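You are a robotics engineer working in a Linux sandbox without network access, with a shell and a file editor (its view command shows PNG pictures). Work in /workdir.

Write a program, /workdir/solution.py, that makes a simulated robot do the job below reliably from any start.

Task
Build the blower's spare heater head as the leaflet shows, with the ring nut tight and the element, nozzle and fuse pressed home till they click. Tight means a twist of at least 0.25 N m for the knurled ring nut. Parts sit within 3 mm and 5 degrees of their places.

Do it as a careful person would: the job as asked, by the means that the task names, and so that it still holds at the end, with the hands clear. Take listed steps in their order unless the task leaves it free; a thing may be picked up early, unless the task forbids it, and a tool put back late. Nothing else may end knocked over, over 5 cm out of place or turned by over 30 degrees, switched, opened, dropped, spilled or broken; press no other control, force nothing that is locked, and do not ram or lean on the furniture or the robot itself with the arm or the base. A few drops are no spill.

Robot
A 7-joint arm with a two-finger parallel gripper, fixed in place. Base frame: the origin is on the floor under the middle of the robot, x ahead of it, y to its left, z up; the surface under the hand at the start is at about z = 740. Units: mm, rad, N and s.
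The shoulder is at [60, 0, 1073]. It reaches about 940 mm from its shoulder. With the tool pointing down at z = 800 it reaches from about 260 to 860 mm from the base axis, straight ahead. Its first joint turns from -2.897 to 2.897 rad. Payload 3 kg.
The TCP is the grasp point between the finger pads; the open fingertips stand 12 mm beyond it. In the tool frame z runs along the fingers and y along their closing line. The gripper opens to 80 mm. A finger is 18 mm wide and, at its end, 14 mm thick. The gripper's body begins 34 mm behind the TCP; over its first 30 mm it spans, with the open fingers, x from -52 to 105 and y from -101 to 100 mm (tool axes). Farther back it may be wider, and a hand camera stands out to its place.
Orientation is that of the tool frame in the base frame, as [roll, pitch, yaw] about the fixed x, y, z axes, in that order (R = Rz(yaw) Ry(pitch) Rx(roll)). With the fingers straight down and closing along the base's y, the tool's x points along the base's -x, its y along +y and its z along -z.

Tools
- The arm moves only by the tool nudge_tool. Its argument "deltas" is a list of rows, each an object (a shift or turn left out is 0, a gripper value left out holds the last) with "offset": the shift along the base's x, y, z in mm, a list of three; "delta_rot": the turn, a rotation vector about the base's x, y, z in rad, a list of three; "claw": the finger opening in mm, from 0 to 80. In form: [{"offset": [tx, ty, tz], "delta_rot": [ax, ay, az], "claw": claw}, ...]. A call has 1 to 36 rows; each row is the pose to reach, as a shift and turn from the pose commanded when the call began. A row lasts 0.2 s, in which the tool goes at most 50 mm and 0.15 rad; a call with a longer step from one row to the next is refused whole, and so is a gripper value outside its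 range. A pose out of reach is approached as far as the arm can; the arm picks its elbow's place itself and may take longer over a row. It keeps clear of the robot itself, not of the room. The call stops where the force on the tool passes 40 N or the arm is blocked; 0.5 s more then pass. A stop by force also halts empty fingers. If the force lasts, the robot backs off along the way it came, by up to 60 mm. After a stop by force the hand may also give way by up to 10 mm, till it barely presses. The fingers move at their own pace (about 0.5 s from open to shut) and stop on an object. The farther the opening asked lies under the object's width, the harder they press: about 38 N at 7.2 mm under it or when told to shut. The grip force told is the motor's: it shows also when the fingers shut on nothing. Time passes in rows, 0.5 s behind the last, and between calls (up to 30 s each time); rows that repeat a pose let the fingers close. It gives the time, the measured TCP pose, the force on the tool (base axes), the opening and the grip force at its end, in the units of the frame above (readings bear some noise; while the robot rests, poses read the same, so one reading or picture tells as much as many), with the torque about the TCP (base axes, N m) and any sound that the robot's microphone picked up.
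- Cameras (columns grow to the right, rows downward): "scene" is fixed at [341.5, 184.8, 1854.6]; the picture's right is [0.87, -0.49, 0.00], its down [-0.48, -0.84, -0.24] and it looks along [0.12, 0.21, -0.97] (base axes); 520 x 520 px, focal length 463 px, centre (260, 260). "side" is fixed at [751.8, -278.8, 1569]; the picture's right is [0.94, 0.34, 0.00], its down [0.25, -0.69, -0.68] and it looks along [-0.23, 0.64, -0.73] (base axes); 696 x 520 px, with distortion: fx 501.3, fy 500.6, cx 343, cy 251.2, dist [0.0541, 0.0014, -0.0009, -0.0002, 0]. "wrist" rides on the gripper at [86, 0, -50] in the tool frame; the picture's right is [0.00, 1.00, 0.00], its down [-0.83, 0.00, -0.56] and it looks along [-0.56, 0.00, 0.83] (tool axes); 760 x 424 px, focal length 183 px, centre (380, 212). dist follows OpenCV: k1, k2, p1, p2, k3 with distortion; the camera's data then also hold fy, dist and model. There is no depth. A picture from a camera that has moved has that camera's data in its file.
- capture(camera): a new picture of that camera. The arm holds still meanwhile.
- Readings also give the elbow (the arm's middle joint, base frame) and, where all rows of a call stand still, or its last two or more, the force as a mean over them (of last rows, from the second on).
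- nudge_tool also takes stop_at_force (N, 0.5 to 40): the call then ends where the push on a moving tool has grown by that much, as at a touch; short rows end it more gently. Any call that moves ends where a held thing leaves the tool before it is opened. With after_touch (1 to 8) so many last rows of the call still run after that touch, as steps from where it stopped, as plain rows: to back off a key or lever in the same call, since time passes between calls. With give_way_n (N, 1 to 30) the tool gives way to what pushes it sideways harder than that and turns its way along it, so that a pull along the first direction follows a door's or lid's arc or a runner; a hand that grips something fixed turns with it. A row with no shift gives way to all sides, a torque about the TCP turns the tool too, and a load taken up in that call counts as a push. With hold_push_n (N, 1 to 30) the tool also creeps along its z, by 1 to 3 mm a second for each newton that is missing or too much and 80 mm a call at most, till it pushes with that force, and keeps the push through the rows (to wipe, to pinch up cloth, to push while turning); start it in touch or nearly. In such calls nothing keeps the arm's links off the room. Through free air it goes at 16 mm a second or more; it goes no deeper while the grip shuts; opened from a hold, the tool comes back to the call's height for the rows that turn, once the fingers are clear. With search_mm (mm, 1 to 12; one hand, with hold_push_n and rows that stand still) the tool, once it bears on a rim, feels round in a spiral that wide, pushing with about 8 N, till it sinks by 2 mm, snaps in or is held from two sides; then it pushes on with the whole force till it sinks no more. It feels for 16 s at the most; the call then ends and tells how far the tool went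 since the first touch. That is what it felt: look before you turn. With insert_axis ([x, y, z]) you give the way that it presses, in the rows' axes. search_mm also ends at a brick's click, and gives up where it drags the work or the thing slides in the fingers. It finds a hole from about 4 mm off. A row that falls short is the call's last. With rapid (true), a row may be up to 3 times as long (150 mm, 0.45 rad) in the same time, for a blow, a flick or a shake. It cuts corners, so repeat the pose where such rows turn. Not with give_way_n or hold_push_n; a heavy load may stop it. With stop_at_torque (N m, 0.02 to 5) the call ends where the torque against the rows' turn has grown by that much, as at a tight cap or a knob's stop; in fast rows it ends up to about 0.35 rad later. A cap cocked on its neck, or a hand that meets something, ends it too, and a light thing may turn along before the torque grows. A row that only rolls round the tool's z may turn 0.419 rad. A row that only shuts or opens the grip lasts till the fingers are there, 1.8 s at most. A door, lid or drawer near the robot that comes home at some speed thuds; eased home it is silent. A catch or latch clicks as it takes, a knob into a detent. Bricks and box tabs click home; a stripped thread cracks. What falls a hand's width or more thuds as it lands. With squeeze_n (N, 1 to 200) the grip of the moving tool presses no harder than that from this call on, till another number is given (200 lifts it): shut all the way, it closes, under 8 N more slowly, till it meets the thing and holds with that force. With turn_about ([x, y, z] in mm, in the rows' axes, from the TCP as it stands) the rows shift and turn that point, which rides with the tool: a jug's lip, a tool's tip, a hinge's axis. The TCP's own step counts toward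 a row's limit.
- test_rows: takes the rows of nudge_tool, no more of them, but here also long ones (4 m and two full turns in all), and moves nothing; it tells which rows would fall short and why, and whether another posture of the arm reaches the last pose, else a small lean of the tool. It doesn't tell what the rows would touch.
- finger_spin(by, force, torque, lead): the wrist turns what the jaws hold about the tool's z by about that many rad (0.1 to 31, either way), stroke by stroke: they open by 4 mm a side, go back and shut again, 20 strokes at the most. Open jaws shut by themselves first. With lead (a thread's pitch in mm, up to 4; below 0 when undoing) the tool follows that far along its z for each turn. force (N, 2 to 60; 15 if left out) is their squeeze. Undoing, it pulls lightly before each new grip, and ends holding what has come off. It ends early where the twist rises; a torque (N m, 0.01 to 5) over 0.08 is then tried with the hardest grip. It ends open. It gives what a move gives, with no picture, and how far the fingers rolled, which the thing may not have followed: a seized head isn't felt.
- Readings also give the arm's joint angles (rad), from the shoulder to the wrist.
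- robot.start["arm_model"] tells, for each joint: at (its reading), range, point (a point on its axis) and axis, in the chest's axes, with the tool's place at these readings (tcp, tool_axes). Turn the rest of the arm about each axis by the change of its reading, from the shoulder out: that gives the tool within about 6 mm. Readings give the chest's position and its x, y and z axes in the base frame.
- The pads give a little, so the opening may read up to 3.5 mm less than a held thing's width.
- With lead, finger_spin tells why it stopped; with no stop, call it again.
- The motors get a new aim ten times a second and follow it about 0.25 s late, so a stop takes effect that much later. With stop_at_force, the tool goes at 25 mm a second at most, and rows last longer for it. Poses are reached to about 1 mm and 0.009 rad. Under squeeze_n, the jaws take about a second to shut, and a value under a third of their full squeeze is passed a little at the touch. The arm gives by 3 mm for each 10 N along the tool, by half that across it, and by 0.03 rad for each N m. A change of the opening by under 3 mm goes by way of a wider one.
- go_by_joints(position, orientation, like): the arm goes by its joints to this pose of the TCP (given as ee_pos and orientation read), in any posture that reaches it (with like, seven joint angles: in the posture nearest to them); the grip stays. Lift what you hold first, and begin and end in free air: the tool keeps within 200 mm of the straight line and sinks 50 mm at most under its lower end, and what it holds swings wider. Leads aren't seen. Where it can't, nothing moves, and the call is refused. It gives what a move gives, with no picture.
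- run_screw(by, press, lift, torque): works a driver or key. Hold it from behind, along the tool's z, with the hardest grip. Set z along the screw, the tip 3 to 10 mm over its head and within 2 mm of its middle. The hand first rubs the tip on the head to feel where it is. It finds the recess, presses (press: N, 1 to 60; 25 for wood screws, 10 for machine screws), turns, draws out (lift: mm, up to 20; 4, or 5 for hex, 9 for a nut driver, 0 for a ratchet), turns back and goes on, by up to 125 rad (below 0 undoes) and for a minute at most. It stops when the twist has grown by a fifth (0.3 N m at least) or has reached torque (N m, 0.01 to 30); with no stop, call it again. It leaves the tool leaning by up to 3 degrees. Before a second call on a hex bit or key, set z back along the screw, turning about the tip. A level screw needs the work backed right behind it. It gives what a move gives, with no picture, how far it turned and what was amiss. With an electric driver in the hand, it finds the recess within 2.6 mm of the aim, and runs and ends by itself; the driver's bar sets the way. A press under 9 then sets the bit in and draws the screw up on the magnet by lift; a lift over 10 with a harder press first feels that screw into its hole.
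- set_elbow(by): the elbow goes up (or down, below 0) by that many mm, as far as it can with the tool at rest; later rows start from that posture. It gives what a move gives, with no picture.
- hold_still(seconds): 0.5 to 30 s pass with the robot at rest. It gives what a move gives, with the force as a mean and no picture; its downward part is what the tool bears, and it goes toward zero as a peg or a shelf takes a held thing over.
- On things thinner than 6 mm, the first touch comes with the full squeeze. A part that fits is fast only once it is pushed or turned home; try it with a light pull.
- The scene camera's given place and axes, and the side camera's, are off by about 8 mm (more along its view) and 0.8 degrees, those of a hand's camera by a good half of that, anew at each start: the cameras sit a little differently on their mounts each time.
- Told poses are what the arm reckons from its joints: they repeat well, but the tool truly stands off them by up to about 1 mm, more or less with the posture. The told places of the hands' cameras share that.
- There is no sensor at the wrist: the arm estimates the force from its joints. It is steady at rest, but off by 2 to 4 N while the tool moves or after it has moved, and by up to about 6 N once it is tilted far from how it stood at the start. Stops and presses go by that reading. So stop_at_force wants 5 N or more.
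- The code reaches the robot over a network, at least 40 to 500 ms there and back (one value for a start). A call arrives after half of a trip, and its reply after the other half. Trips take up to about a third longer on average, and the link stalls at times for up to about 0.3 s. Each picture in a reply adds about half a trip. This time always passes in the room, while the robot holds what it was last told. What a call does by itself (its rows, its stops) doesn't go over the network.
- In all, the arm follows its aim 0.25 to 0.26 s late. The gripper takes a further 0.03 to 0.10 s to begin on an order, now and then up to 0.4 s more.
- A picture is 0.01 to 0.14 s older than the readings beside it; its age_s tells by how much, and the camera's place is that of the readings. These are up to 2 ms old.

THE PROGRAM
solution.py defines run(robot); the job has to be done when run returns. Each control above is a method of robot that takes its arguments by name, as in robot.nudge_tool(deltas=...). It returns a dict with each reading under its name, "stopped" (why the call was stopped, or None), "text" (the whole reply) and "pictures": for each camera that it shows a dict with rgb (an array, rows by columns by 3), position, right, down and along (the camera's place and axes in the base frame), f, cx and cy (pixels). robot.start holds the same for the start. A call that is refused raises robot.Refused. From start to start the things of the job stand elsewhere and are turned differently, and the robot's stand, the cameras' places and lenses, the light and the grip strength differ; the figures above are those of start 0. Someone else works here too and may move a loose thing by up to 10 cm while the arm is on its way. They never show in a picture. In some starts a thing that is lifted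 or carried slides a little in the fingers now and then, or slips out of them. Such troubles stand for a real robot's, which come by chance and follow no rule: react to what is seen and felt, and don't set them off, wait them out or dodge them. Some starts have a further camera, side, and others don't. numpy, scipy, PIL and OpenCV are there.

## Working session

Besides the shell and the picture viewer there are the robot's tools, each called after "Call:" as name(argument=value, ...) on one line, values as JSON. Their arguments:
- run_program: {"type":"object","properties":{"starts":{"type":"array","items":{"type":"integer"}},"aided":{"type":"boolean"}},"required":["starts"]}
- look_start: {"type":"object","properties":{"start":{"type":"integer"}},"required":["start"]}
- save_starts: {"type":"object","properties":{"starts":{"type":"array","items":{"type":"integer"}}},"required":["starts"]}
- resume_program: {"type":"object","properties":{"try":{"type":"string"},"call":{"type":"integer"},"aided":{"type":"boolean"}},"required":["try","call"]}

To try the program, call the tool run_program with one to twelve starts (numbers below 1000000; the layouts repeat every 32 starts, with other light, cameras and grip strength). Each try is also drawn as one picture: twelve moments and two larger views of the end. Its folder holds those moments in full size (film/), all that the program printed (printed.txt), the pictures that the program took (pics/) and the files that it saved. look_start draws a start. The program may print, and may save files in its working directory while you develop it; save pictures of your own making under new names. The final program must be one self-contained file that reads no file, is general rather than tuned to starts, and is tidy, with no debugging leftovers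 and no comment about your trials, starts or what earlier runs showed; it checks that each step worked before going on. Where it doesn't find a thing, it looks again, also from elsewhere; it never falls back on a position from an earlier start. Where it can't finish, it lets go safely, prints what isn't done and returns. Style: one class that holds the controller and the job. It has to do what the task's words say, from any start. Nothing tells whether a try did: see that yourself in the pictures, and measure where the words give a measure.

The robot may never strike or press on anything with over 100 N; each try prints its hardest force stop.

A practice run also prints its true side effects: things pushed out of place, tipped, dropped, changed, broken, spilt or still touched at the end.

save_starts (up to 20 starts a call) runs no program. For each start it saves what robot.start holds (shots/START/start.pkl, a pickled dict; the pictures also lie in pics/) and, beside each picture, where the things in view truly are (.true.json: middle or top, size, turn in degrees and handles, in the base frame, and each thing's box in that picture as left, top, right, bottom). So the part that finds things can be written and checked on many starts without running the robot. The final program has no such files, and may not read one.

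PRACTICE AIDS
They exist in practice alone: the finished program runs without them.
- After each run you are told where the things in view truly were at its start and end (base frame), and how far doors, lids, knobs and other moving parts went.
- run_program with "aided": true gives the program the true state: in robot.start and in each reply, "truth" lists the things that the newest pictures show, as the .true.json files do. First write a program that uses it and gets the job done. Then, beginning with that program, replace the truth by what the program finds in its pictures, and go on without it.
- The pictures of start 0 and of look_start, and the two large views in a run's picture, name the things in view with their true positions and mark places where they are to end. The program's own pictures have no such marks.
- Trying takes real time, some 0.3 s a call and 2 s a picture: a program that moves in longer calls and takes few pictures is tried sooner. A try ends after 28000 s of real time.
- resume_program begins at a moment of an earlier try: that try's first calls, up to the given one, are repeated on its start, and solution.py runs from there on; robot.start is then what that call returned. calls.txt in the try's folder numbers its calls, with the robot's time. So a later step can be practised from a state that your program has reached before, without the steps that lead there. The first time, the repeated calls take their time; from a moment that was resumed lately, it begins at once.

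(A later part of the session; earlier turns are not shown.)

```bash
cd /workdir && cat src/b1_model.py src/b2_arm.py
```

```text
# ---------------------------------------------------------------- poses and solids

def pose(p, R=np.eye(3)):
    return Record(p=np.asarray(p, float), R=np.asarray(R, float))


def compose(a, b):
    return pose(a.p + a.R @ b.p, a.R @ b.R)


def inverse(a):
    return pose(-a.R.T @ a.p, a.R.T)


def between(a, b, t):
    return pose(a.p + t * (b.p - a.p), rot(t * rot_vector(b.R @ a.R.T)) @ a.R)


def lifted(frame, by):
    return pose(frame.p + by * UP, frame.R)


def turned(frame, angle):
    return pose(frame.p, frame.R @ rot_z(angle))


def gap(a, b):
    """How far two poses are apart, a radian counting as 100 mm."""
    return np.linalg.norm(a.p - b.p) + 100 * np.linalg.norm(rot_vector(a.R @ b.R.T))


def yaw_of(frame):
    return np.arctan2(frame.R[1, 0], frame.R[0, 0])


def tilt_of(frame):
    return np.arccos(np.clip(frame.R[2, 2], -1, 1))


def roll_of(frame):
    """The turn about its own axis that brings a tilted part's x axis uppermost."""
    return np.arctan2(frame.R[2, 1], frame.R[2, 0]) if tilt_of(frame) > 0.09 else 0.0


def lean_of(grip):
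    """How the hand leans against the axis of a part that has this pose in the tool frame."""
    return np.arctan2(grip.R[0, 2], -grip.R[2, 2])


def block(centre, half, turn=(0, 0, 0), round=False):
    """A box, or a cylinder along its own z."""
    return Record(p=np.array(centre, float), R=rot(turn), half=np.array(half, float), round=round)


def column(foot, radius, z0, z1):
    return block(at_height(foot, (z0 + z1) / 2), [radius, radius, (z1 - z0) / 2], round=True)


def placed(frame, solids):
    return [Record(p=frame.p + frame.R @ s.p, R=frame.R @ s.R, half=s.half, round=s.round) for s in solids]


def distance(solid, points):
    d = np.abs((points - solid.p) @ solid.R)
    if solid.round:
        d = np.stack([np.hypot(d[..., 0], d[..., 1]), d[..., 2]], -1) - solid.half[1:]
    else:
        d = d - solid.half
    return np.sqrt((np.maximum(d, 0) ** 2).sum(-1)) + np.minimum(d.max(-1), 0)


def clearance(solids, points, radii=0.0, cap=40.0):
    """For each set of points (first index) the least distance to the solids, up to `cap`."""
    least = np.full(len(points), cap)
    middle = (points.max(1) + points.min(1)) / 2
    reach = (np.linalg.norm(points - middle[:, None], axis=2) + radii).max(1)
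    for solid in solids:
        near = np.flatnonzero(distance(solid, middle) - reach < least)
        if len(near):
            least[near] = np.minimum(least[near], (distance(solid, points[near]) - radii).min(1))
    return least


def hidden(solids, eye, points, margin):
    """Which points the solids, grown by `margin`, hide from the eye."""
    behind = np.zeros(len(points), bool)
    for solid in solids:
        a, d, half = (eye - solid.p) @ solid.R, (points - eye) @ solid.R + 1e-9, solid.half + margin
        enter, leave = np.sort([(-half - a) / d, (half - a) / d], axis=0)
        enter, leave = np.maximum(enter.max(1), 0), np.minimum(leave.min(1), 1)
        if solid.round:
            square, along = (d[:, :2] ** 2).sum(1), d[:, :2] @ a[:2]
            root = np.sqrt(np.maximum(along ** 2 - square * (a[:2] @ a[:2] - half[0] ** 2), 0))
            enter, leave = np.maximum(enter, (-along - root) / square), np.minimum(leave, (root - along) / square)
        behind |= enter < leave
    return behind


# ---------------------------------------------------------------- the things and their shapes

def ring(radius, z, count=8, centre=(0, 0)):
    return at_height(centre, z) + radius * heading((np.arange(count) + 0.5) * 2 * np.pi / count)


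def rod(z0, z1, count=6):
    return np.linspace(z0, z1, count)[:, None] * UP


def circle(radius, z, centre=(0, 0)):
    """An edge as rows of a point and its tangent."""
    points = ring(radius, z, int(np.clip(2.2 * radius, 24 if radius > 6 else 10, 44)), centre)
    return np.hstack([points, unit(np.cross(UP, points - at_height(centre, z)))])


def segment(a, b, count):
    return np.hstack([np.linspace(a, b, count), np.tile(unit(b - a), (count, 1))])


def rectangle(half, z, count, centre=(0, 0)):
    corners = at_height(centre, z) + np.array([(-1, -1, 0), (1, -1, 0), (1, 1, 0), (-1, 1, 0)]) * [*half, 0]
    return np.vstack([segment(a + 0.07 * (b - a), b + 0.07 * (a - b), count)
                      for a, b in zip(corners, np.roll(corners, -1, 0))])


def shape(solids, edges, probes, **more):
    """A thing: its solids, its crisp edges, and (colour, weight, points) that tell it from the rest."""
    return Record(**{**dict(solids=solids, inner=solids, edges=np.vstack(edges), probes=probes, walls=[],
                            core=np.array([solids[0].p]), postures=[], bore=None), **more})


def round_part(profile, rims, probes, lying, bore=None):
    """A part given by its outer (radius, height) profile from the foot up and its visible rims.

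    A ring that can be seen through also has the radii of its bore at the foot and at the top.
    """
    profile = np.array(profile, float)
    radius, length = profile.max(0)
    walls = [(a, b) for a, b in zip(profile, profile[1:]) if b[1] > a[1]]
    outer, inner = [], []
    for a, b in walls:
        steps = np.linspace(a, b, 2 + int(abs(a[0] - b[0]) // 4))
        for (r0, z0), (r1, z1) in zip(steps, steps[1:]):
            outer.append(column((0, 0), max(r0, r1), z0, z1))
            inner.append(column((0, 0), min(r0, r1), z0, z1))
    postures = [(np.eye(3), 0.0, probes)] + [(rot_z(yaw) @ rot([0, np.pi / 2, 0]), radius, lying) for yaw in TURNS]
    skin = [ring(r, z, 12) for a, b in walls for r, z in np.linspace(a, b, 2 + int((b[1] - a[1]) // 15))]
    pieces = [np.vstack(skin)]
    if bore:
        hoops = np.stack([ring(r, z, 16) for r in (min(bore), radius) for z in (0, length)], 1)
        pieces = np.hstack([hoops, np.roll(hoops, 1, 0)])
    return shape(outer, [circle(*rim) for rim in rims], probes, inner=inner, walls=walls, postures=postures,
                 pieces=pieces, bore=bore,
                 waist=max(walls, key=lambda wall: min(wall[0][0], wall[1][0]) * (wall[1][1] - wall[0][1])),
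                 radius=radius, length=length, core=rod(0.3 * length, 0.8 * length, 3), skin=np.vstack(skin))


def turning(thing):
    thing.postures = [(rot_z(yaw), 0.0, thing.probes) for yaw in np.arange(72) * np.pi / 36]
    return thing


def flanks(offset, z0, z1):
    return np.vstack([rod(z0, z1, 4) + [0, side * offset, 0] for side in (-1, 1)])


def board(fixtures, edges):
    tops = np.array([solid.p + solid.half * [0.6, 0, 1] * [side, 1, 1] for solid in fixtures for side in (-1, 1)])
    return turning(shape([block([0, 0, 4.5], [100, 90, 4.5])] + fixtures, [rectangle((100, 90), 9, 14)] + edges,
                         [("green", 0.8, rectangle((90, 80), 9, 5)[:, :3]), ("tan", 0.3, tops),
                          ("green", -0.8, rectangle((110, 100), 9, 5)[:, :3])]))


def leaflet():
    """The leaning sheet and the space behind it, from the middle of its lower edge; x points back."""
    slope = rot([0, 0.48 - np.pi / 2, 0])
    margin = grid((8, 24, 70, 130), (-200, -30, 30, 200), [0.0]) @ slope.T
    beside = np.vstack([grid([-14], np.linspace(-195, 195, 10), [0.0]), grid((5, 20, 35), (-224, 224), [0.0])])
    return turning(shape([block(slope @ [148, 0, -30], [149, 211, 30], [0, 0.48 - np.pi / 2, 0]),
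                          block([140, 0, 100], [52, 211, 100])],
                         [np.kron(np.eye(2), slope).dot(rectangle((148, 210), 0, 20, (148, 0)).T).T],
                         [("pale", 1.0, margin), ("pale", -1.0, beside)]))


def housing():
    bolts = grid((-61, 61), (-51, 51), [15.0])
    plate = np.array([(45, 30, 12), (20, 50, 12), (-60, 25, 12), (-62, -25, 12), (65, -33, 12), (68, 15, 12)])
    thing = turning(shape(
        [block([0, 0, 6], [75, 65, 6]), column(TOWER, 31, 12, 55), column(TOWER, 24.4, 55, 76),
         column(HOLDER, 12.7, 12, 45.5), block([25, -10, 26], [12, 5, 14]),
         block([-15, 30, 34], [16, 16, 29], [np.pi / 2, 0, 0], round=True)],
        [rectangle((75, 65), 12, 12), rectangle((33.5, 6.5), 12, 5, (0, -55)), circle(24.45, 76, TOWER),
         circle(17, 74.6, TOWER), circle(12.8, 45.5, HOLDER), circle(8.1, 44, HOLDER)]
        + [circle(4.3, 15.5, bolt) for bolt in bolts],
        [("light", 0.5, ring(21.5, 76, 10, TOWER)), ("light", -0.6, plate), ("light", 0.3, bolts),
         ("tan", 0.4, grid((-28, -10, 10, 28), [-55], [12.0]))]))
    thing.skin = np.vstack([rectangle((76, 66), z, 8)[:, :3] for z in (4, 12)])
    thing.inner = [s for s in thing.solids[:2] + thing.solids[4:]] + [column(TOWER, 24.4, 55, 74), column(HOLDER, 12.7, 12, 43.5)]
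    return thing


TOWER = np.array([-15.0, -10.0, 0.0])       # places on the housing, from the middle of its foot
HOLDER = np.array([46.0, -10.0, 0.0])
SHAPES = {
    "leaflet": leaflet(),
    "element board": board([block([50, 45, 17], [25, 25, 8]), column((50, 45), 17, 25, 35),
                            column((-50, 45), 13, 9, 29)], [circle(13, 29, (-50, 45))]),
    "guard board": board([block([-50, -45, 17], [19, 19, 8]), column((-50, 45), 16.5, 9, 31)],
                         [circle(16.5, 31, (-50, 45)), rectangle((19, 19), 25, 4, (-50, -45))]),
    "housing": housing(),
    "sleeve": round_part(
        [(16.6, 0), (16.6, 91)], [(16.6, 0), (16.6, 91), (13.4, 91), (13.4, 0)],
        [("amber", 0.7, rod(10, 60)), ("amber", 0.6, ring(15, 90)), ("amber", -0.5, ring(27, 91))],
        [("amber", 1.0, rod(5, 86)), ("amber", -1.0, flanks(25, 10, 80))]),
    "nozzle": round_part(
        [(22.4, 0), (22.9, 19), (10.6, 40), (10.4, 52)], [(22.4, 0), (10.4, 52), (8.7, 52)],
        [("copper", 0.7, ring(17, 26)), ("copper", 0.4, ring(9, 50)), ("copper", -0.7, ring(33, 12))],
        [("copper", 0.5, rod(5, 47)), ("copper", 0.5, flanks(16, 4, 18)), ("copper", -1.0, flanks(22, 42, 54))]),
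    "fuse": round_part(
        [(7, 0), (7, 8.4), (8, 8.4), (8, 38.8), (7, 40)], [(7, 0), (8, 8.4), (8, 38.8)],
        [("blue", 1.0, rod(20, 40)), ("blue", -0.6, ring(16, 40))],
        [("blue", 1.0, rod(14, 37)), ("tan", 0.3, rod(2, 6, 2)), ("blue", -1.0, flanks(15, 10, 40))]),
    "guard": round_part(
        [(24.5, 0), (24.5, 4), (21.8, 4), (21.8, 105.3), (19.4, 105.3), (19.4, 121)],
        [(24.5, 0), (24.5, 4), (21.7, 105.3), (19.3, 120.8), (17.2, 120.9)],
        [("light", 1.0, ring(19, 121, 12)), ("light", -1.0, ring(10, 121))],
        [("light", 1.2, np.vstack([rod(5, 116), flanks(10, 10, 110)])), ("light", -1.2, flanks(29, 10, 110))]),
    "element": round_part(
        [(8, 0), (8, 9.7), (12.55, 9.7), (12.55, 98), (10.6, 101.6), (2.9, 101.6), (2.9, 115), (1.5, 118)],
        [(12.55, 9.7), (10.6, 101.6), (2.9, 101.6), (1.5, 117.7)],
        [("pale", 0.7, ring(7, 102, 6)), ("pale", 0.4, rod(50, 95)), ("pale", -1.0, ring(22, 102))],
        [("pale", 0.8, rod(14, 98)), ("pale", -1.2, flanks(21, 15, 95))]),
    "disc": round_part(
        [(16, 0), (16, 11)], [(15.9, 0.2), (16, 11), (3.3, 10.9)],
        [("pale", 1.3, np.vstack([ring(14, 11), ring(5, 11, 4)])), ("pale", -1.3, ring(24, 10))],
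        [("pale", 1.0, ring(12, 5.5)), ("pale", -0.6, flanks(23, 2, 9)), ("pale", -0.6, rod(-14, 25, 2))]),
    "nut": round_part(
        [(28.5, 0), (28.5, 20.6)], [(28.4, 0), (28.2, 20.3), (22.3, 20.3), (24.6, 0)],
        [("light", -2.0, ring(26, 18, 12)), ("light", 1.4, ring(39, 12, 12)), ("light", 0.6, ring(6, 6, 4))],
        [("light", -1.6, ring(26, 10, 12)), ("light", 0.8, flanks(37, 2, 18)), ("light", 0.8, rod(-20, 40, 2))],
        bore=(24.6, 22.3)),
}
NUT_REST = 70.0                             # the height at which the nut lies on the thread's start
ELEMENT_STAND = pose([50, 45, 11])          # where the element stands on its board
PINS = grid((-7, 7), [0], np.linspace(1.5, 8, 5))


def fitting(on, place, mouth, firm, width, grips, click=0.0, release=None):
    """How a part goes on.

    It goes onto the thing `on`, which it meets at the height `mouth`, and its foot ends at `place` on the housing.
    Down to the height `firm` it is fed in with a firm grip. From there it is pressed home with up to `click` newtons,
    or it is held slackly down to `release`, so that the stiff arm can't lever the element out of its socket.
    The grips are given as (lean in degrees, height of the TCP, its distance from the axis).
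    """
    return Record(on=on, seat=pose(place), mouth=mouth, firm=firm, width=width, click=click, release=release or place[2],
                  hands=[pose([out * np.sign(lean), 0, height], tool_axes(0.0, np.radians(lean)))
                         for lean, height, out in grips])


def upended(name, frame):
    return compose(frame, pose(SHAPES[name].length * UP, rot([np.pi, 0, 0])))


def long_grips(height):
    return [(lean, height, 0) for lean in (0, 20, -20, 35, -35)] + [
        (lean, height - 4, out) for lean in (-50, 50, -65, 70, -80, 90) for out in (0, 4)]


FITTINGS = {                                # in the leaflet's order
    "element": fitting("housing", TOWER + 54 * UP, 76, 57.5, 25.6, long_grips(90)[:1] + long_grips(93)[1:], click=14.0),
    "sleeve": fitting("element", TOWER + 64 * UP, 172, 167, 33, long_grips(68), release=115),
    "disc": fitting("element", TOWER + 156 * UP, 172, 169.5, 32,
                    [(0, 13.5, 0), (20, 16, -3), (-20, 16, -3), (35, 16.5, -1), (-35, 16.5, -1), (42, 16.5, 1),
                     (50, 16.5, 3)], release=169.5),
    "guard": fitting("sleeve", TOWER + 76 * UP, 172, 145, 44, long_grips(94)[:1] + long_grips(97)[1:], release=80),
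    "nut": fitting("guard", TOWER + 64 * UP, 197, 0, 57, [(50, 18, 3), (50, 22, 3), (42, 18, 3), (42, 22, 2)]),
    "nozzle": fitting("guard", TOWER + 181 * UP, 197, 192.5, 46,
                      [(0, 21, 0), (20, 22, 0), (-20, 22, 0), (35, 20, 0), (-35, 20, 0), (70, 15, 0), (90, 14, 0)],
                      click=22.0),
    "fuse": fitting("housing", HOLDER + 31 * UP, 46, 35, 16,
                    [(50, 36, 0), (60, 36, 0), (-35, 36, 0), (-45, 36, 0), (40, 36, 0), (-25, 36, 0),
                     (-45, 35, 8.5), (-55, 35, 8.5), (70, 35, 8), (74, 42, 3)], click=12.0),
}
NUT_HOLDS = [pose([out, 0, height], tool_axes(0.0, np.radians(lean)))       # the hand on the seated nut
             for lean, height, out in ((76, 19, 5), (73, 24, 7), (80, 14, 5))]
RESTS = ((0.0, 0.0), (np.pi / 2, 4.0), (-np.pi / 2, 4.0), (np.pi, 8.0))      # how a part is tipped at rest, and the cost
PECKS = np.vstack([np.zeros((2, 3)), ring(0.7, 0, 4), ring(1.3, 0, 7), ring(2.0, 0, 9)])        # shifts, then a turn
PIN_PECKS = np.vstack([PECKS[1:6], np.outer([1, -1, 2, -2], 0.12 * UP), PECKS[6:13], np.outer([3, -3, 4, -4], 0.12 * UP)])


# ---------------------------------------------------------------- the hand and the arm

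def hand_solids(opening):
    """The gripper with its fingers, cable box and camera, in the tool frame."""
    solids = [block([0, 0, -47], [20.5, 101, 13]), block([0, 0, -84], [28, 101, 24]),
              block([-39.1, 0, -59], [11.1, 20, 21]),
              block([92.3, 0, -60.5], [9.5, 13, 11.5], [0, -0.597, 0]),
              block([55, 0, -77.5], [26, 7, 7], [0, -0.443, 0])]
    for s in (-1, 1):
        solids += [block([0, s * (opening / 2 + 7), 1], [9, 7, 11]),
                   block([0, s * (opening / 2 + 15), -22], [10.5, 12, 12])]
    return solids


def hand_points(opening):
    points = []
    for solid in hand_solids(opening):
        cells = grid(*(np.linspace(-1, 1, 2 + int(h // 7)) for h in solid.half))
        points.append(cells[np.abs(cells).max(1) == 1] * solid.half @ solid.R.T + solid.p)
    return np.vstack(points)


def make_arm(start):
    """Joint axes and enclosing spheres (link, centre, radius) at the starting posture."""
    model = start["arm_model"]
    chest = np.array(start["chest position"], float)
    point, axis = np.array(model["point"]) + chest, unit(np.array(model["axis"], float))
    tcp = np.array(model["tcp"]) + chest
    R = Rotation.from_matrix(np.array(model["tool_axes"]).T).as_matrix()
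    wrist, forearm, pitch = point[5], axis[4], axis[5]
    spheres = [(3, point[3], 85), (5, wrist, 56)]
    spheres += [(4, wrist - back * forearm + side * pitch, radius) for back, side, radius in
                ((320, 0, 66), (255, 0, 62), (200, 30, 62), (135, 65, 50), (70, 80, 52), (0, 45, 58), (0, 85, 60))]
    spheres += [(6, tcp - back * R[:, 2], 52) for back in (140, 175, 210, 250)]
    links, centres, radii = map(np.array, zip(*spheres))
    return Record(at=np.array(model["at"]), range=np.array(model["range"]), point=point, axis=axis, tcp=tcp, R=R,
                  links=links, centres=centres, radii=radii.astype(float), shoulder=point[0],
                  cross=np.cross(np.eye(3), axis[:, None, :]))


def link_motions(arm, q):
    """How each link has turned and shifted from the starting posture, for many postures."""
    R, t, turns, shifts = np.eye(3), np.zeros(3), [], []
    for k, angle in enumerate((q - arm.at).T[..., None, None]):
        step = np.eye(3) + np.sin(angle) * arm.cross[k] + (1 - np.cos(angle)) * (arm.cross[k] @ arm.cross[k])
        t = t + (R @ (arm.point[k] - step @ arm.point[k])[..., None])[..., 0]
        R = R @ step
        turns.append(R)
        shifts.append(t)
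    return np.stack(turns, 1), np.stack(shifts, 1)


def tool_poses(arm, q):
    R, t = link_motions(arm, q)
    return R[:, 6] @ arm.tcp + t[:, 6], R[:, 6] @ arm.R


def arm_spheres(arm, q):
    R, t = link_motions(arm, q)
    return np.einsum("nsij,sj->nsi", R[:, arm.links], arm.centres) + t[:, arm.links]


def solve_arm(arm, q, p, R, rounds=5):
    """Postures near q that reach the tool poses with the elbow up, and by how much they miss."""
    low, high = arm.range.T
    weight = np.array([1, 1, 0.25, 1, 1, 1, 1])
    for k in range(rounds + 1):
        turns, shifts = link_motions(arm, q)
        tcp = turns[:, 6] @ arm.tcp + shifts[:, 6]
        error = np.hstack([(p - tcp) / 400, rot_vector(R @ (turns[:, 6] @ arm.R).swapaxes(1, 2))])
        if k == rounds:
            return q, 400 * np.linalg.norm(error, axis=1)
        axes = np.einsum("nkij,kj->nki", turns, arm.axis)
        points = np.einsum("nkij,kj->nki", turns, arm.point) + shifts
        J = np.concatenate([np.cross(axes, tcp[:, None] - points) / 400, axes], 2).swapaxes(1, 2)
        settle = np.zeros_like(q)
        settle[:, 2] = -0.125 * np.sin(2 * q[:, 2]) * (k < rounds - 2)
        wanted = error - (J @ settle[..., None])[..., 0]
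        JW = J * weight
        step = settle + (JW.swapaxes(1, 2) @ np.linalg.solve(
            JW @ J.swapaxes(1, 2) + 1e-3 * np.eye(6), wanted[..., None]))[..., 0]
        q = np.clip(q + step / np.maximum(np.abs(step).max(1, keepdims=True) / 0.5, 1), low, high)


def joint_room(arm, q):
    """The least distance of any joint from its limits; a nearly straight elbow counts as a limit."""
    low, high = arm.range.T.copy()
    low[3] = 0.55
    return np.minimum(q - low, high - q).min(-1)


def settle_arm(arm, q, p, R, rounds):
    q, miss = solve_arm(arm, q, p, R, rounds)
    return q, np.where((miss < 1) & (np.abs(q[:, 2]) < 0.3), joint_room(arm, q), -1)


def to_polar(arm, p, R):
    """Tool poses as bearing, radius, height, lean (a level rotation vector) and twist."""
    d = p - arm.shoulder
    bearing = np.arctan2(d[..., 1], d[..., 0])
    axis = np.cross(-UP, R[..., 2])
    lean = unit(axis) * np.arctan2(np.linalg.norm(axis, axis=-1), -R[..., 2, 2])[..., None]
    upright = rot(-lean) @ R @ TOOL_DOWN
    middle = -arm.range[6].mean()
    twist = wrap(np.arctan2(upright[..., 1, 0], upright[..., 0, 0]) - bearing - middle) + middle
    lean = (rot_z(-bearing) @ lean[..., None])[..., 0]
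    return np.stack([bearing, np.hypot(d[..., 0], d[..., 1]), p[..., 2], lean[..., 0], lean[..., 1], twist], -1)


def from_polar(arm, c):
    flat = c.reshape(-1, 6)
    p = at_height(arm.shoulder, 0) + flat[:, 1:2] * heading(flat[:, 0]) + flat[:, 2:3] * UP
    R = rot_z(flat[:, 0]) @ rot(flat[:, 3:] * [1, 1, 0]) @ rot_z(flat[:, 5]) @ TOOL_DOWN
    return p.reshape(c.shape[:-1] + (3,)), R.reshape(c.shape[:-1] + (3, 3))


def postures(arm, p, R):
    """Postures for tool poses and their room to the joint limits (-1 where the pose is out of reach).

    They are those that the arm comes to from an easy upright one, unless a flipped wrist does much better.
    """
    goal = to_polar(arm, p, R)
    easy = goal * [1, 0, 0, 0, 0, 1] + [0, 480, 1000, 0, 0, 0]
    q = np.tile([0.0, 0.0, 0.0, 2.2, 0.0, 0.94, 0.0], (len(p), 1))
    q[:, 0], q[:, 6] = goal[:, 0], -goal[:, 5]
    for t in (0, 0.25, 0.5, 0.75):
        q, _ = solve_arm(arm, q, *from_polar(arm, easy + t * (goal - easy)), rounds=2)
    q, slack = settle_arm(arm, q, p, R, 8)
    for side in (-1, 1):
        poor = np.flatnonzero((slack < 0.2) & (R[:, 2, 2] > -0.85))
        if len(poor):
            seed = np.tile([0.0, 0.7, 0.0, 1.8, 2.1 * side, 0.9, 0.4 * side], (len(poor), 1))
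            seed[:, 0] = goal[poor, 0]
            other, room = settle_arm(arm, seed, p[poor], R[poor], 14)
            better = room > slack[poor] + 0.1
            q[poor[better]], slack[poor[better]] = other[better], room[better]
    return q, slack
```

```bash
cd /workdir && cat src/c_table.py src/d_find.py
```

```text
# ---------------------------------------------------------------- the table and the hand camera

def hand_mask(view, mount, opening, load=()):
    """1 where the hand camera sees past the gripper and the convex pieces of its load."""
    camera = Record(o=mount.p, A=mount.R, K=view.K)
    free = np.ones(view.log.shape[:2], np.uint8)
    clouds = [grid(*[(-1, 1)] * 3) * (solid.half + 0.5) + solid.p for solid in hand_solids(opening)[5:]]
    for cloud in clouds + list(load):
        pixels = np.clip(project(camera, cloud), -3000, 3000)
        cv2.fillConvexPoly(free, cv2.convexHull(pixels.astype(np.int32)), 0)
    free[int(project(camera, np.array([22.0, 0, -33]))[1]):] = 0
    return cv2.erode(free, np.ones((7, 7)), borderValue=0).astype(np.float32)


def plan_tones(view, points):
    pixels = project(view, points)
    return tones(sample(view.log, pixels)), sample(view.free, pixels) > 0.99


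def table_tone(view, points):
    """The commonest greyish colour that the view shows at those points."""
    t, seen = plan_tones(view, points)
    t = t[seen & (np.abs(t[..., 1:]) < 0.2).all(-1)]
    if len(t) < 20:
        return np.median(tones(view.log[::8, ::8]).reshape(-1, 3), 0)
    near = (np.abs(t - t[::1 + len(t) // 200, None]) < [0.15, 0.03, 0.03]).all(2)
    return np.median(t[near[near.sum(1).argmax()]], 0)


def like_table(t):
    return np.clip(1.5 * (1.1 - np.linalg.norm(t / [0.35, 0.07, 0.07], axis=-1)), -1, 1)


def like_board(t):
    return np.clip((np.minimum(-t[..., 1], -t[..., 2]) - 0.07) / 0.06, 0, 1)


def find_table(views, centre, yaws, slack, cell):
    """The frame of the rectangle that best holds the table's colour; x points away from the robot."""
    size, band = (TABLE_HALF // cell).astype(int) * 2 + 1, int(60 // cell) * 2
    found = []
    for yaw in yaws:
        points = plan_points(centre, yaw, TABLE_HALF + slack + 70, cell)
        votes = np.zeros(points.shape[:2], np.float32)
        for view in views:
            t, seen = plan_tones(view, points)
            votes += np.maximum(like_table(t - view.tone), 2 * like_board(t - view.tone) - 1) * seen
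        inner, middle, outer = (cv2.boxFilter(votes, -1, (size + k * band)[::-1].tolist(), normalize=False,
                                              borderType=cv2.BORDER_CONSTANT) for k in (-1, 0, 1))
        score = 3 * middle - outer - 0.9 * inner
        found.append((score.max(), points.reshape(-1, 3)[score.argmax()], yaw))
    _, centre, yaw = max(found, key=lambda f: f[0])
    return pose(centre, rot_z(yaw if centre @ heading(yaw) > 0 else yaw + np.pi))


def mount_camera(views, mount):
    for view in views:
        camera = compose(view.tool, mount)
        view.o, view.A = camera.p, camera.R


def table_marks(view, points, cell):
    """The fine pattern of the bare table on a level grid, and where the view shows it well."""
    t, seen = plan_tones(view, points)
    d = points - view.o
    plain = like_table(cv2.GaussianBlur(t, (0, 0), 3 / cell) - view.tone) > 0
    good = seen & plain & (np.hypot(d[..., 0], d[..., 1]) < -1.15 * d[..., 2])
    pattern = cv2.GaussianBlur(t[..., 0], (0, 0), 1.2) - cv2.GaussianBlur(t[..., 0], (0, 0), 5)
    return pattern, cv2.erode((good & (pattern < 0.06)).astype(np.uint8), np.ones((25, 25)), borderValue=0)


def peak_offset(before, peak, after):
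    return 0.5 * (before - after) / np.minimum(before - 2 * peak + after, -1e-9)


def match_marks(a, b, reach, half=10):
    """Grid places (row, column) of the same marks in two patterns."""
    both, edge = a[1] & b[1], half + reach + 1
    both[:edge] = both[-edge:] = both[:, :edge] = both[:, -edge:] = 0
    corners = cv2.goodFeaturesToTrack(a[0], 80, 0.01, 12, mask=both, blockSize=7)
    pairs = []
    for x, y in [] if corners is None else corners[:, 0].astype(int):
        fit = cv2.matchTemplate(b[0][y - edge + 1:y + edge, x - edge + 1:x + edge],
                                a[0][y - half:y + half + 1, x - half:x + half + 1], cv2.TM_CCOEFF_NORMED)
        j, i = np.unravel_index(fit.argmax(), fit.shape)
        if fit[j, i] > 0.72 and 0 < min(i, j) and max(i, j) < 2 * reach:
            pairs.append([[y, x], [y + j - reach + peak_offset(*fit[j - 1:j + 2, i]),
                                   x + i - reach + peak_offset(*fit[j, i - 1:i + 2])]])
    return np.array(pairs).reshape(-1, 2, 2)


def align_by_marks(views, mount, points, slack, give):
    """The hand camera's pose on the tool that makes the table's marks agree between the views."""
    def shifted(x):
        return compose(pose(x[:3], rot(x[3:] / 100)), mount)

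    def misfit(x):
        mount_camera(views, shifted(x))
        gaps = [(onto_level(a, pa, TABLE_Z) - onto_level(b, pb, TABLE_Z))[:, :2].ravel() for a, pa, b, pb in pairs]
        return np.concatenate(gaps + [x / np.repeat([give, 3], 3)])

    steps = np.array([points[1, 0], points[0, 1]]) - points[0, 0]
    cell, x, pairs = np.linalg.norm(steps[0]), np.zeros(6), []
    mount_camera(views, mount)
    marks = [table_marks(view, points, cell) for view in views]
    for i, j in itertools.combinations(range(len(views)), 2):
        places = points[0, 0] + match_marks(marks[i], marks[j], int(slack / cell)) @ steps
        pairs.append((views[i], project(views[i], places[:, 0]), views[j], project(views[j], places[:, 1])))
    for scale in (2.0, 0.4):
        x = least_squares(misfit, x, loss="cauchy", f_scale=scale).x
    return shifted(x)


def align_by_fingers(views, mount):
    """The hand camera's place on the tool that puts the wide open fingers where the views show them."""
    lines = np.array([[(8.78, 40.5, 9.61), (8.78, 47, 9.61)], [(8.78, 49.38, -4), (8.78, 49.38, 7.5)],
                      [(8.78, 54.36, -4), (8.78, 54.36, 7.5)], [(9.28, 57.08, -8.71), (10.28, 63.58, -19.71)],
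                      [(6.5, 48.19, -5.65), (-6.5, 48.19, -5.65)], [(-8.82, 42, -5.42), (-8.82, 46.5, -5.42)],
                      [(10.48, 65.19, -24), (10.48, 65.19, -30)]])
    fingers = Record(edges=np.vstack([segment(a * [1, side, 1], b * [1, side, 1], 7) for a, b in lines for side in (-1, 1)]),
                     walls=[], inner=[], bore=None, core=np.zeros((1, 3)))
    views = [Record(o=mount.p, A=mount.R, K=view.K, soft=view.soft, free=np.ones_like(view.free)) for view in views]
    fit = fit_outline(fingers, pose(np.zeros(3)), views, [1.5, 1.5, 1.5, 1e-4, 1e-4, 1e-4])
    return compose(inverse(fit.frame), mount) if fit.support > 0.5 else mount


def calibrate(views, mount, points):
    for slack, give in ((22, 20.0), (5, 0.01)):
        mount = align_by_fingers(views, align_by_marks(views, mount, points, slack, give))
    mount_camera(views, mount)
    return mount


# ---------------------------------------------------------------- finding things by their colours

def colour_map(view, colour):
    """How much each pixel looks like the named colour, measured against the table's."""
    if colour not in view.maps:
        view.maps[colour] = colour_votes(tones(view.log) - view.tone, colour).astype(np.float32)
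    return view.maps[colour]


def colour_votes(t, colour):
    light, red, blue = np.moveaxis(t, -1, 0)
    if colour == "light":
        return np.clip(light, -1, 0.6)
    measure = {"green": like_board(t),
               "pale": np.minimum(light / 0.3 + 0.1, 3 - np.abs(red - blue - 0.1) / 0.09),
               "tan": np.minimum((red - blue - 0.15) / 0.2, red / 0.05 + 1),
               "amber": np.minimum((red - blue - 0.4) / 0.3, (0.62 - red) / 0.2),
               "copper": np.minimum((red - blue - 0.4) / 0.3, (red - 0.24) / 0.14),
               "brass": (red - blue - 0.35) / 1.2,
               "blue": (blue - red - 0.2) / 0.35}[colour]
    return np.clip(measure, 0, 1)


def make_layers(views, points):
    """A function that gives the views' mean vote for a colour at some height over a level grid."""
    steps = np.array([points[0, 1], points[1, 0]]) - points[0, 0]

    def warp(view, image, z):
        H = view.K @ view.A.T @ np.array([*steps, points[0, 0] + z * UP - view.o]).T
        return cv2.warpPerspective(image, H, points.shape[1::-1], flags=cv2.INTER_LINEAR | cv2.WARP_INVERSE_MAP)

    @functools.lru_cache(maxsize=None)
    def weights(z):
        found = []
        for view in views:
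            d = (points + z * UP - view.o).astype(np.float32)
            steep = d[..., 2] ** 2 / (d * d).sum(2) * (d @ view.A[:, 2] > 0)
            found.append(warp(view, view.free, z) * np.maximum(steep - 0.2, 0))
        return np.array(found) / (sum(found) + 0.12)

    @functools.lru_cache(maxsize=None)
    def layer(colour, z):
        return sum(w * warp(view, colour_map(view, colour), z) for w, view in zip(weights(z), views))

    return layer


def propose(thing, layer, points, floors, solids, count):
    """The likeliest places of a thing on the grid, as (score, pose), leaving out those within solids."""
    steps = np.array([points[1, 0], points[0, 1]]) - points[0, 0]
    rows, columns = points.shape[:2]
    found = []
    for (R, lift, probes), floor in itertools.product(thing.postures, floors):
        middle = R @ thing.core.mean(0) * [1, 1, 0]
        score = np.zeros((rows, columns), np.float32)
        for colour, weight, places in probes:
            for place in places @ R.T - middle:
                i, j = np.rint(steps @ place / (steps[0] @ steps[0])).astype(int)
                if abs(i) < rows and abs(j) < columns:
                    votes = layer(colour, 4 * round((place[2] + lift + floor) / 4))
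                    score[max(-i, 0):rows - i, max(-j, 0):columns - j] += (
                        weight / len(places) * votes[max(i, 0):rows + i, max(j, 0):columns + j])
        peaks = np.flatnonzero((score == cv2.dilate(score, np.ones((7, 7)))) & (score > 0.15))
        peaks = peaks[np.argsort(-score.flat[peaks])[:60]]
        feet = points.reshape(-1, 3)[peaks] - middle + (lift + floor) * UP
        free = clearance(solids, feet[:, None] + thing.core @ R.T) > 2
        found += [(float(s), pose(p, R)) for s, p in zip(score.flat[peaks][free][:count], feet[free])]
    chosen = []
    for score, frame in sorted(found, key=lambda f: -f[0]):
        if len(chosen) < count and all(gap(frame, other) > 30 for _, other in chosen):
            chosen.append((score, frame))
    return chosen


# ---------------------------------------------------------------- fitting outlines

def outline(thing, frame, view, solids):
    """Points and tangents of the thing's edges and silhouette that the view should show."""
    eye = (view.o - frame.p) @ frame.R
    edges = [thing.edges]
    for a, b in thing.walls:
        count = int((b[1] - a[1]) / 4)
        cosine = (a[0] + (a[0] - b[0]) / (b[1] - a[1]) * (a[1] - eye[2])) / max(np.hypot(*eye[:2]), 1e-6)
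        for side in (-1, 1) if count > 1 and abs(cosine) < 0.95 else ():
            out = heading(np.arctan2(eye[1], eye[0]) + side * np.arccos(cosine))
            edges.append(segment(a[0] * out + a[1] * UP, b[0] * out + b[1] * UP, count + 2)[1:-1])
    edges = np.vstack(edges)
    shown = ~hidden(thing.inner, eye, edges[:, :3], -0.5)
    if thing.bore and not 0 < eye[2] < thing.length:
        near = int(eye[2] > 0)
        exits = edges[:, :2] + (eye[:2] - edges[:, :2]) * (near * thing.length - edges[:, 2:3]) / (eye[2] - edges[:, 2:3])
        shown |= np.maximum(np.hypot(*exits.T) - thing.bore[near], np.hypot(*edges[:, :2].T) - max(thing.bore)) < 0.1
    edges = edges[shown]
    points, tangents = edges[:, :3] @ frame.R.T + frame.p, edges[:, 3:] @ frame.R.T
    shown = (sample(view.free, project(view, points)) > 0.99) & ~hidden(solids, view.o, points, -0.6)
    return points[shown], tangents[shown]


def edge_profiles(view, pixels, normals, offsets):
    """How crisp an edge (0 to 1) crosses each normal at those offsets, which are half a pixel apart."""
    wider = np.r_[offsets[0] - 0.5, offsets, offsets[-1] + 0.5]
    line = pixels[:, None] + wider[:, None] * normals[:, None]
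    along = normals[:, None, ::-1] * [1, -1]
    colours = sum(sample(view.soft, line + k * along) for k in (-1, 0, 1)) / 3
    step = tones(colours[:, 2:] - colours[:, :-2]) / (colours.mean((1, 2))[:, None, None] + 15)
    strength = np.linalg.norm(step * [1, 0.6, 0.6], axis=2)
    return strength / (strength + 0.07)


def fit_outline(thing, frame, views, spread, solids=(), pivot=None):
    """The pose near `frame` that puts the thing's outline on edges, and how well the pictures bear it out.

    `spread` holds the likely shifts and turns, along and about the axes of `pivot`.
    """
    pivot = pivot or pose(frame.p + frame.R @ thing.core.mean(0))
    moves = np.kron(np.eye(2), pivot.R) * spread
    x, dice = np.zeros(6), np.random.default_rng(0)

    def moved(x):
        shift, turn = np.split(moves @ x, 2)
        return pose(pivot.p + shift + rot(turn) @ (frame.p - pivot.p), rot(turn) @ frame.R)

    def measure(x, scale):
        """Per outline point: pixels gained for each unit of x, the edge profile and the tolerance."""
        rows, now = [], moved(x)
        for view in views:
            points, tangents = outline(thing, now, view, solids)
            pixels = project(view, points)
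            normals = unit(project(view, points + tangents) - pixels)[:, ::-1] * [1, -1]
            pull = np.stack([((project(view, points + 0.1 * d) - pixels) * normals).sum(1) / 0.1 for d in np.eye(3)], 1)
            J = np.hstack([pull, np.cross(points - pivot.p - moves[:3] @ x, pull)]) @ moves
            rows.append((view, pixels, normals, J, np.hypot(0.45, 0.35 * np.linalg.norm(pull, axis=1))))
        J, tolerance = np.vstack([row[3] for row in rows]), np.concatenate([row[4] for row in rows])
        if len(J) < 12:
            return None
        reach = np.ceil(np.clip(2.2 * scale * np.percentile(np.linalg.norm(J, axis=1), 80), 4, 40))
        offsets = np.arange(-reach, reach + 0.1, 0.5)
        crisp = np.vstack([edge_profiles(*row[:3], offsets) for row in rows])
        return J, offsets, crisp, tolerance, [len(row[1]) for row in rows]

    for scale in (1.0, 0.4, 0, 0, 0, 0, 0):
        seen = measure(x, scale)
        if seen is None:
            return Record(frame=frame, support=0.0, least=0.0, count=0)
        J, offsets, crisp, tolerance, counts = seen
        if scale:
            step = np.zeros(6)
            for width in scale * np.array([1, 0.5, 0.25, 0.12]):
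                blur = max(1.0, 0.6 * width * np.median(np.linalg.norm(J, axis=1)))
                ridges = ndimage.gaussian_filter1d(crisp, blur) - 0.7 * ndimage.gaussian_filter1d(crisp, 3 * blur + 3)
                trials = step + width * np.vstack([np.zeros(6), dice.normal(size=(500, 6))])
                index = np.clip(np.rint(2 * (trials @ J.T - offsets[0])), 0, len(offsets) - 1).astype(int)
                gain = ridges[np.arange(len(J)), index].mean(1) - 0.0015 * ((x + trials) ** 2).sum(1)
                step = trials[gain.argmax()]
        else:
            before, peak, after = crisp[:, :-2], crisp[:, 1:-1], crisp[:, 2:]
            place = offsets[1:-1] + 0.5 * np.clip(peak_offset(before, peak, after), -0.5, 0.5)
            worth = peak * (peak >= before) * (peak > after) * np.exp(-(place / tolerance[:, None]) ** 2 / 4.5)
            best = np.arange(len(J)), worth.argmax(1)
            weight = (worth[best] * peak[best] / tolerance ** 2)[:, None]
            step = np.linalg.solve(J.T @ (weight * J) + 4 * np.eye(6), (weight * J).T @ place[best] - 4 * x)
        x = x + step
    by_view = [part.mean() for part in np.split(worth[best], np.cumsum(counts)) if len(part) >= 0.5 * max(counts)]
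    return Record(frame=moved(x), support=worth[best].mean(), least=min(by_view), count=len(J))
```

```bash
cd /workdir && cat src/f_control.py
```

```text
# ---------------------------------------------------------------- the controller and the job

class Trouble(Exception):
    """A step can't be finished."""


class HeaterHead:
    """Moves the arm, keeps track of the things on the table and builds the heater head."""

    def __init__(self, robot):
        self.robot = robot
        self.arm = make_arm(robot.start)
        self.snaps = self.pops = 0                  # how often a part was heard to click home, or to come loose
        self.note(robot.start)
        self.aim, self.doubt = self.tool, 0.3       # the commanded pose, and its variance
        self.opening = self.width
        first = make_view(robot.start["pictures"]["wrist"])
        self.mount = compose(inverse(self.tool), pose(first.o, first.A))
        self.table = None
        self.things = {}                            # name: pose of its foot
        self.last_seen = {}                         # name: where a thing was before it went missing
        self.fitted, self.done = [], []             # the parts on the housing, and the steps that are finished
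        self.held = self.grip = None                # the part in the hand and its pose in the tool frame
        self.grip_view = None                       # the picture in which that pose was last measured

    # ---- readings and plain moves

    def note(self, reply):
        self.tool = pose(reply["ee_pos"], Rotation.from_euler("xyz", reply["orientation"]).as_matrix())
        self.joints = np.array(reply["joint angles"], float)
        self.force = np.array(reply["wrist_force"], float)
        self.torque = np.array(reply["ft_torque"], float)
        self.width = reply["width"]
        return self.listen(reply)

    def listen(self, reply):
        for line in reply["text"].splitlines():
            if line.startswith("heard"):
                self.snaps += line.count("snap")
                self.pops += line.count("pop")
        return reply

    def send(self, poses, opening=None, free=True, **options):
        """Goes through tool poses; False if the arm was stopped. `free`: nothing bears on the tool."""
        for first in range(0, len(poses), 36):
            part = poses[first:first + 36]
            rows = [{"offset": (goal.p - self.aim.p).tolist(),
                     "delta_rot": rot_vector(goal.R @ self.aim.R.T).tolist()} for goal in part]
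            if opening is not None:
                self.opening = opening
                rows = [dict(row, claw=float(opening)) for row in rows]
            reply = self.note(self.robot.nudge_tool(deltas=rows, **options))
            if reply["stopped"] or "out of reach" in reply["text"]:
                self.resume_from([self.aim] + part, "row's line" in reply["text"])
                return False
            self.aim = part[-1]
        if free:
            gain = self.doubt / (self.doubt + 0.25)
            self.doubt = self.doubt * (1 - gain) + 0.004
            self.aim = between(self.aim, self.tool, gain)
        return True

    def resume_from(self, path, on_path):
        """Works out where a stopped call has left the commanded pose."""
        self.aim = self.tool
        if on_path:
            self.aim = min((between(a, b, t) for a, b in zip(path, path[1:]) for t in np.linspace(0, 1, 11)),
                           key=lambda place: gap(place, self.tool))
        self.doubt += 0.2 if on_path else 1.0

    def line(self, goal, step=30.0, **options):
        """A straight move at `step` mm a row."""
        count = int(np.ceil(max(np.linalg.norm(goal.p - self.aim.p) / step,
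                                np.linalg.norm(rot_vector(goal.R @ self.aim.R.T)) / 0.1, 1)))
        return self.send([between(self.aim, goal, k / count) for k in range(1, count + 1)] + [goal], **options)

    def shift(self, by, step=30.0, **options):
        return self.line(pose(self.aim.p + by, self.aim.R), step, **options)

    def set_fingers(self, opening, **options):
        self.send([self.aim], opening, free=False, **options)

    def rest(self, seconds=0.5):
        self.note(self.robot.hold_still(seconds=seconds))

    # ---- keeping clear

    def solids(self, skip=()):
        return [solid for name, frame in self.things.items() if name not in skip
                for solid in placed(frame, SHAPES[name].solids)]

    def obstacles(self, skip=()):
        """The table, the walls and shelf round it, the robot's base and the things that are known."""
        deep, wide = TABLE_HALF
        room = [block([0, 0, -50], [deep, wide, 50]), block([deep + 494, 0, 0], [500, 3000, 3000]),
                block([0, wide + 494, 0], [3000, 500, 3000]), block([300, -wide - 560, 0], [600, 500, 3000])]
        if "leaflet" not in self.things:
            room.append(block([0, 0, 0], [deep, wide, 265]))
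        return placed(self.table, room) + [column(self.arm.shoulder, 130, 600, 1183)] + self.solids(skip)

    def room(self, p, R, q, solids, opening=None, load=None):
        """Clearance of the hand, its load and the arm from the solids, for many poses."""
        points = hand_points(self.width if opening is None else opening)
        if load is not None:
            points = np.vstack([points, load])
        return np.minimum(clearance(solids, p[:, None] + points @ R.swapaxes(1, 2)),
                          clearance(solids, arm_spheres(self.arm, q), self.arm.radii))

    def load(self):
        return None if self.held is None else SHAPES[self.held].skin @ self.grip.R.T + self.grip.p

    def follow(self, p, R, first):
        """The postures that the arm would take along a path, or None if it can't follow it."""
        q, track = first[None], []
        for k in range(len(p)):
            q, miss = solve_arm(self.arm, q, p[k:k + 1], R[k:k + 1], rounds=3)
            if miss[0] > 3:
                return None
            track.append(q[0])
        return np.array(track)

    def routes(self, goal):
        """Ways to the goal as rows of poses: up, round the robot and down; the shortest first."""
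        ends = np.array([to_polar(self.arm, end.p, end.R) for end in (self.aim, goal)])
        found = {}
        for height, radius, lean in itertools.product(
                (0, 860, 920, 980, 1040, 1100, 1150), (1000, 700, 580, 450), (1, 0)):
            raised = ends.copy()
            raised[:, 2] = np.maximum(ends[:, 2], height)
            drawn = raised * [1, 1, 1, lean, lean, 1]
            drawn[:, 1] = np.clip(ends[:, 1], 330, radius)
            for corners in ([raised[0], drawn[0], drawn[1], raised[1]], [drawn[0], drawn[1]]):
                corners = np.array([ends[0], *corners, ends[1]])
                legs = np.diff(corners, axis=0)
                far = np.maximum(corners[1:, 1], corners[:-1, 1])
                counts = np.ceil(np.maximum(
                    np.linalg.norm([legs[:, 0] * far, legs[:, 1], legs[:, 2]], axis=0) / 36,
                    (np.abs(legs[:, 0] + legs[:, 5]) + np.linalg.norm(legs[:, 3:5], axis=1)
                     + np.abs(legs[:, 0]) * np.linalg.norm(ends[:, 3:5], axis=1).max()) / 0.135) - 1e-6)
                rows = [a + leg * min(k / n, 1) for a, leg, n in zip(corners, legs, counts.astype(int)) if n
                        for k in range(1, n + 2)]
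                rows = np.array(rows or [ends[1]])
                found[rows.round(2).tobytes()] = rows
        return [from_polar(self.arm, rows) for rows in sorted(found.values(), key=len)]

    def plan_route(self, goal, opening=None):
        """The shortest route that keeps well clear, else the clearest; None if all of them touch."""
        solids, best, best_lack = self.obstacles(), None, 20.0
        opening = max(self.width, opening or 0)
        for p, R in self.routes(goal):
            p, R = np.vstack([self.aim.p, p]), np.concatenate([self.aim.R[None], R])
            q = self.follow(p, R, self.joints)
            if q is None:
                continue
            room = self.room(p, R, q, solids, opening, self.load())
            run = np.r_[0, np.cumsum(np.linalg.norm(np.diff(p, axis=0), axis=1))]
            wanted = np.minimum(26, np.minimum(room[0] + 0.1 * run, room[-1] + 0.1 * (run[-1] - run)) - 1)
            lack = (wanted - room).max() + 10 * max(0.0, min(0.08, *joint_room(self.arm, q[[0, -1]]))
                                                    - joint_room(self.arm, q).min())
            if lack < best_lack and room.min() > min(5, room[0] - 1, room[-1] - 1):
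                best, best_lack = [pose(*row) for row in zip(p[1:], R[1:])], lack
                if lack <= 0:
                    break
        return best

    def travel(self, goal, opening=None):
        """Goes to a pose through free air; False if there is no way or the arm was stopped."""
        self.centre_elbow()
        route = self.plan_route(goal, opening)
        if route is None and self.change_posture(goal):
            route = self.plan_route(goal, opening)
        if route is None or not self.send(route, opening):
            return False
        self.centre_elbow()
        return gap(self.tool, goal) < 6

    def swing_joints(self, goal, q, margin):
        """Goes by the joints into the posture q at the goal, if the sweep keeps that far from everything."""
        swept = np.linspace(self.joints, q, 30)
        if self.room(*tool_poses(self.arm, swept), swept, self.obstacles(), load=self.load()).min() < margin:
            return False
        try:
            reply = self.robot.go_by_joints(position=goal.p.tolist(), like=q.tolist(),
                                            orientation=Rotation.from_matrix(goal.R).as_euler("xyz").tolist())
        except self.robot.Refused:
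            return False
        self.note(reply)
        self.resume_from([goal, goal], not reply["stopped"])
        return not reply["stopped"]

    def centre_elbow(self):
        """Brings an elbow that has drifted aside back into the upright plane, for which all moves are planned."""
        q = self.joints.copy()
        if abs(q[2]) > 0.22:
            if abs(q[2]) > np.pi / 2:
                q[:3] = wrap(q[0] + np.pi), -q[1], wrap(q[2] + np.pi)
            q, slack = settle_arm(self.arm, q[None], self.aim.p[None], self.aim.R[None], 24)
            if slack[0] > 0.03:
                self.swing_joints(self.aim, q[0], 12)

    def change_posture(self, goal):
        """Rises and swings the joints into the posture from which rows can reach the goal."""
        q, slack = postures(self.arm, goal.p[None], goal.R[None])
        ends = np.array([to_polar(self.arm, end.p, end.R) for end in (goal, self.aim)])
        for radius, height in ((600, 1060), (520, 1130)) if slack[0] > 0 else ():
            raised = ends.copy()
            raised[:, 1], raised[:, 2] = radius, height
            there, here = (pose(*from_polar(self.arm, end)) for end in raised)
            wanted = self.follow(*from_polar(self.arm, np.linspace(ends[0], raised[0], 12)), q[0])
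            route = wanted is not None and self.plan_route(here)
            if route and self.send(route) and self.swing_joints(there, wanted[-1], 30):
                return True
        return False

    # ---- looking

    def glance(self):
        """A picture from the hand camera, with the arm at rest."""
        self.rest()
        view = make_view(self.listen(self.robot.capture(camera="wrist"))["pictures"]["wrist"])
        load = [piece @ self.grip.R.T + self.grip.p for piece in SHAPES[self.held].pieces] if self.held else []
        view.tool, view.free = self.tool, hand_mask(view, self.mount, self.width, load)
        mount_camera([view], self.mount)
        view.tone = table_tone(view, self.table_points(20.0))
        return view

    def measure_grip(self, view):
        """Sees how the held part sits in the fingers, where it may have slid or swung."""
        own = Record(o=self.mount.p, A=self.mount.R, K=view.K, soft=view.soft, free=hand_mask(view, self.mount, self.width))
        down = -UP @ self.tool.R * [1, 0, 1]

        def attempt(guess, shift, turn):
            spread = np.array([shift, 0.1, shift, 0.002, turn, 1e-5])
            found = fit_outline(SHAPES[self.held], guess, [own], spread, pivot=pose(np.zeros(3)))
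            found.merit = found.support - 0.6 * min(abs(wrap(lean_of(found.frame) - lean_of(self.grip))), 0.1)
            return found

        found = attempt(self.grip, 0.5, 0.008)
        part = (own.free > 0) & (cv2.dilate(view.free, np.ones((5, 5))) == 0)
        still = self.grip_view is not None and likeness(self.grip_view, view, part) > 0.76
        for swings in () if still else ([0], [-0.7, -0.4, -0.18, 0.18, 0.4, 0.7]):
            guesses = [compose(pose(slide * down, rot([0, angle, 0])), self.grip) for angle in swings
                       for slide in np.arange(0, min(SHAPES[self.held].length + 5, 40), 6)]
            slid = max((attempt(guess, 2.5, 0.05 if any(swings) else 0.015) for guess in guesses),
                       key=lambda other: other.merit)
            if slid.merit > found.merit + 0.07:
                found = attempt(slid.frame, 1.0, 0.015)
            if found.support > 0.48:
                break
        if found.support > SEEN:
            self.grip, self.grip_view = found.frame, view

    def holds(self, name):
        return -7 < self.width - FITTINGS[name].width < 2.5

    def on_table(self, point, margin):
        return (np.abs((point - self.table.p) @ self.table.R)[:2] < TABLE_HALF - margin).all()

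    def table_points(self, cell):
        return plan_points(self.table.p, yaw_of(self.table), TABLE_HALF - 10, cell)

    def look_at(self, spot, height, side, slant, opening=None):
        """A picture of a spot from about that height over it, with the camera toward `side` + pi."""
        options = grid(side + np.linspace(-np.pi, np.pi, 16, endpoint=False), (-0.25, 0.0, 0.25, 0.5),
                       (0, 30, 70, 140), (0, 70, 150))
        R = np.array([tool_axes(a, lean) for a, lean, _, _ in options])
        inward = unit(at_height(self.arm.shoulder, spot[2]) - spot)
        eye = spot + (height + options[:, 2:3]) * UP - slant * height * heading(options[:, 0]) + options[:, 3:] * inward
        p = eye - R @ self.mount.p
        q, slack = postures(self.arm, p, R)
        room = self.room(p, R, q, self.obstacles(), load=self.load())
        seen = np.einsum("ni,nij->nj", spot - eye, R @ self.mount.R)
        below = np.arctan2(seen[:, 1], seen[:, 2])
        cost = (np.abs(options[:, 0] - side) + options[:, 2] / 70 + options[:, 3] / 100
                + 2 * np.abs(below + 0.15) + 3 * np.maximum(0.3 - slack, 0))
        cost[(room < 20) | (slack < 0.08) | (np.abs(below + 0.2) > 0.4)] = np.inf
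        for k in np.argsort(cost)[:4]:
            if np.isfinite(cost[k]) and self.travel(pose(p[k], R[k]), opening):
                return self.glance()
        return None

    def bearing(self, point):
        d = point - self.arm.shoulder
        return np.arctan2(d[1], d[0])

    def first_look(self):
        """Finds the table roughly in the pictures taken at the start."""
        views = [make_view(picture) for picture in self.robot.start["pictures"].values()]
        ahead = plan_points(self.arm.shoulder, 0.0, 850, 12.0)
        ahead = ahead[(np.abs(np.linalg.norm(ahead - at_height(self.arm.shoulder, TABLE_Z), axis=2) - 600) < 250)
                      & (ahead[..., 0] > 100)]
        for name, view in zip(self.robot.start["pictures"], views):
            if name == "wrist":
                view.free = hand_mask(view, self.mount, self.width)
            view.tone = table_tone(view, ahead)
        rough = find_table(views, self.tool.p, np.radians(np.arange(-90, 90, 3)), 700, 20.0)
        self.table = find_table(views, rough.p, yaw_of(rough) + np.radians(np.arange(-3, 3.1, 0.5)), 40, 5.0)

    def survey_views(self, opening=None, shift=0.0):
        """Pictures of the whole table from above everything that stands on it."""
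        across = np.array([-390, -130, 130, 390]) * -np.sign((self.tool.p - self.table.p) @ self.table.R[:, 1] + 0.1)
        views = []
        for x, y, twist in [(-200, y, 0.5) for y in across] + [(20, y, 2.5) for y in across[::-1]]:
            spot = self.table.p + self.table.R @ [x - shift, y + shift, 0]
            views.append(self.look_at(spot, 350, self.bearing(spot) + twist, 0.1, opening))
        return [view for view in views if view is not None]
```

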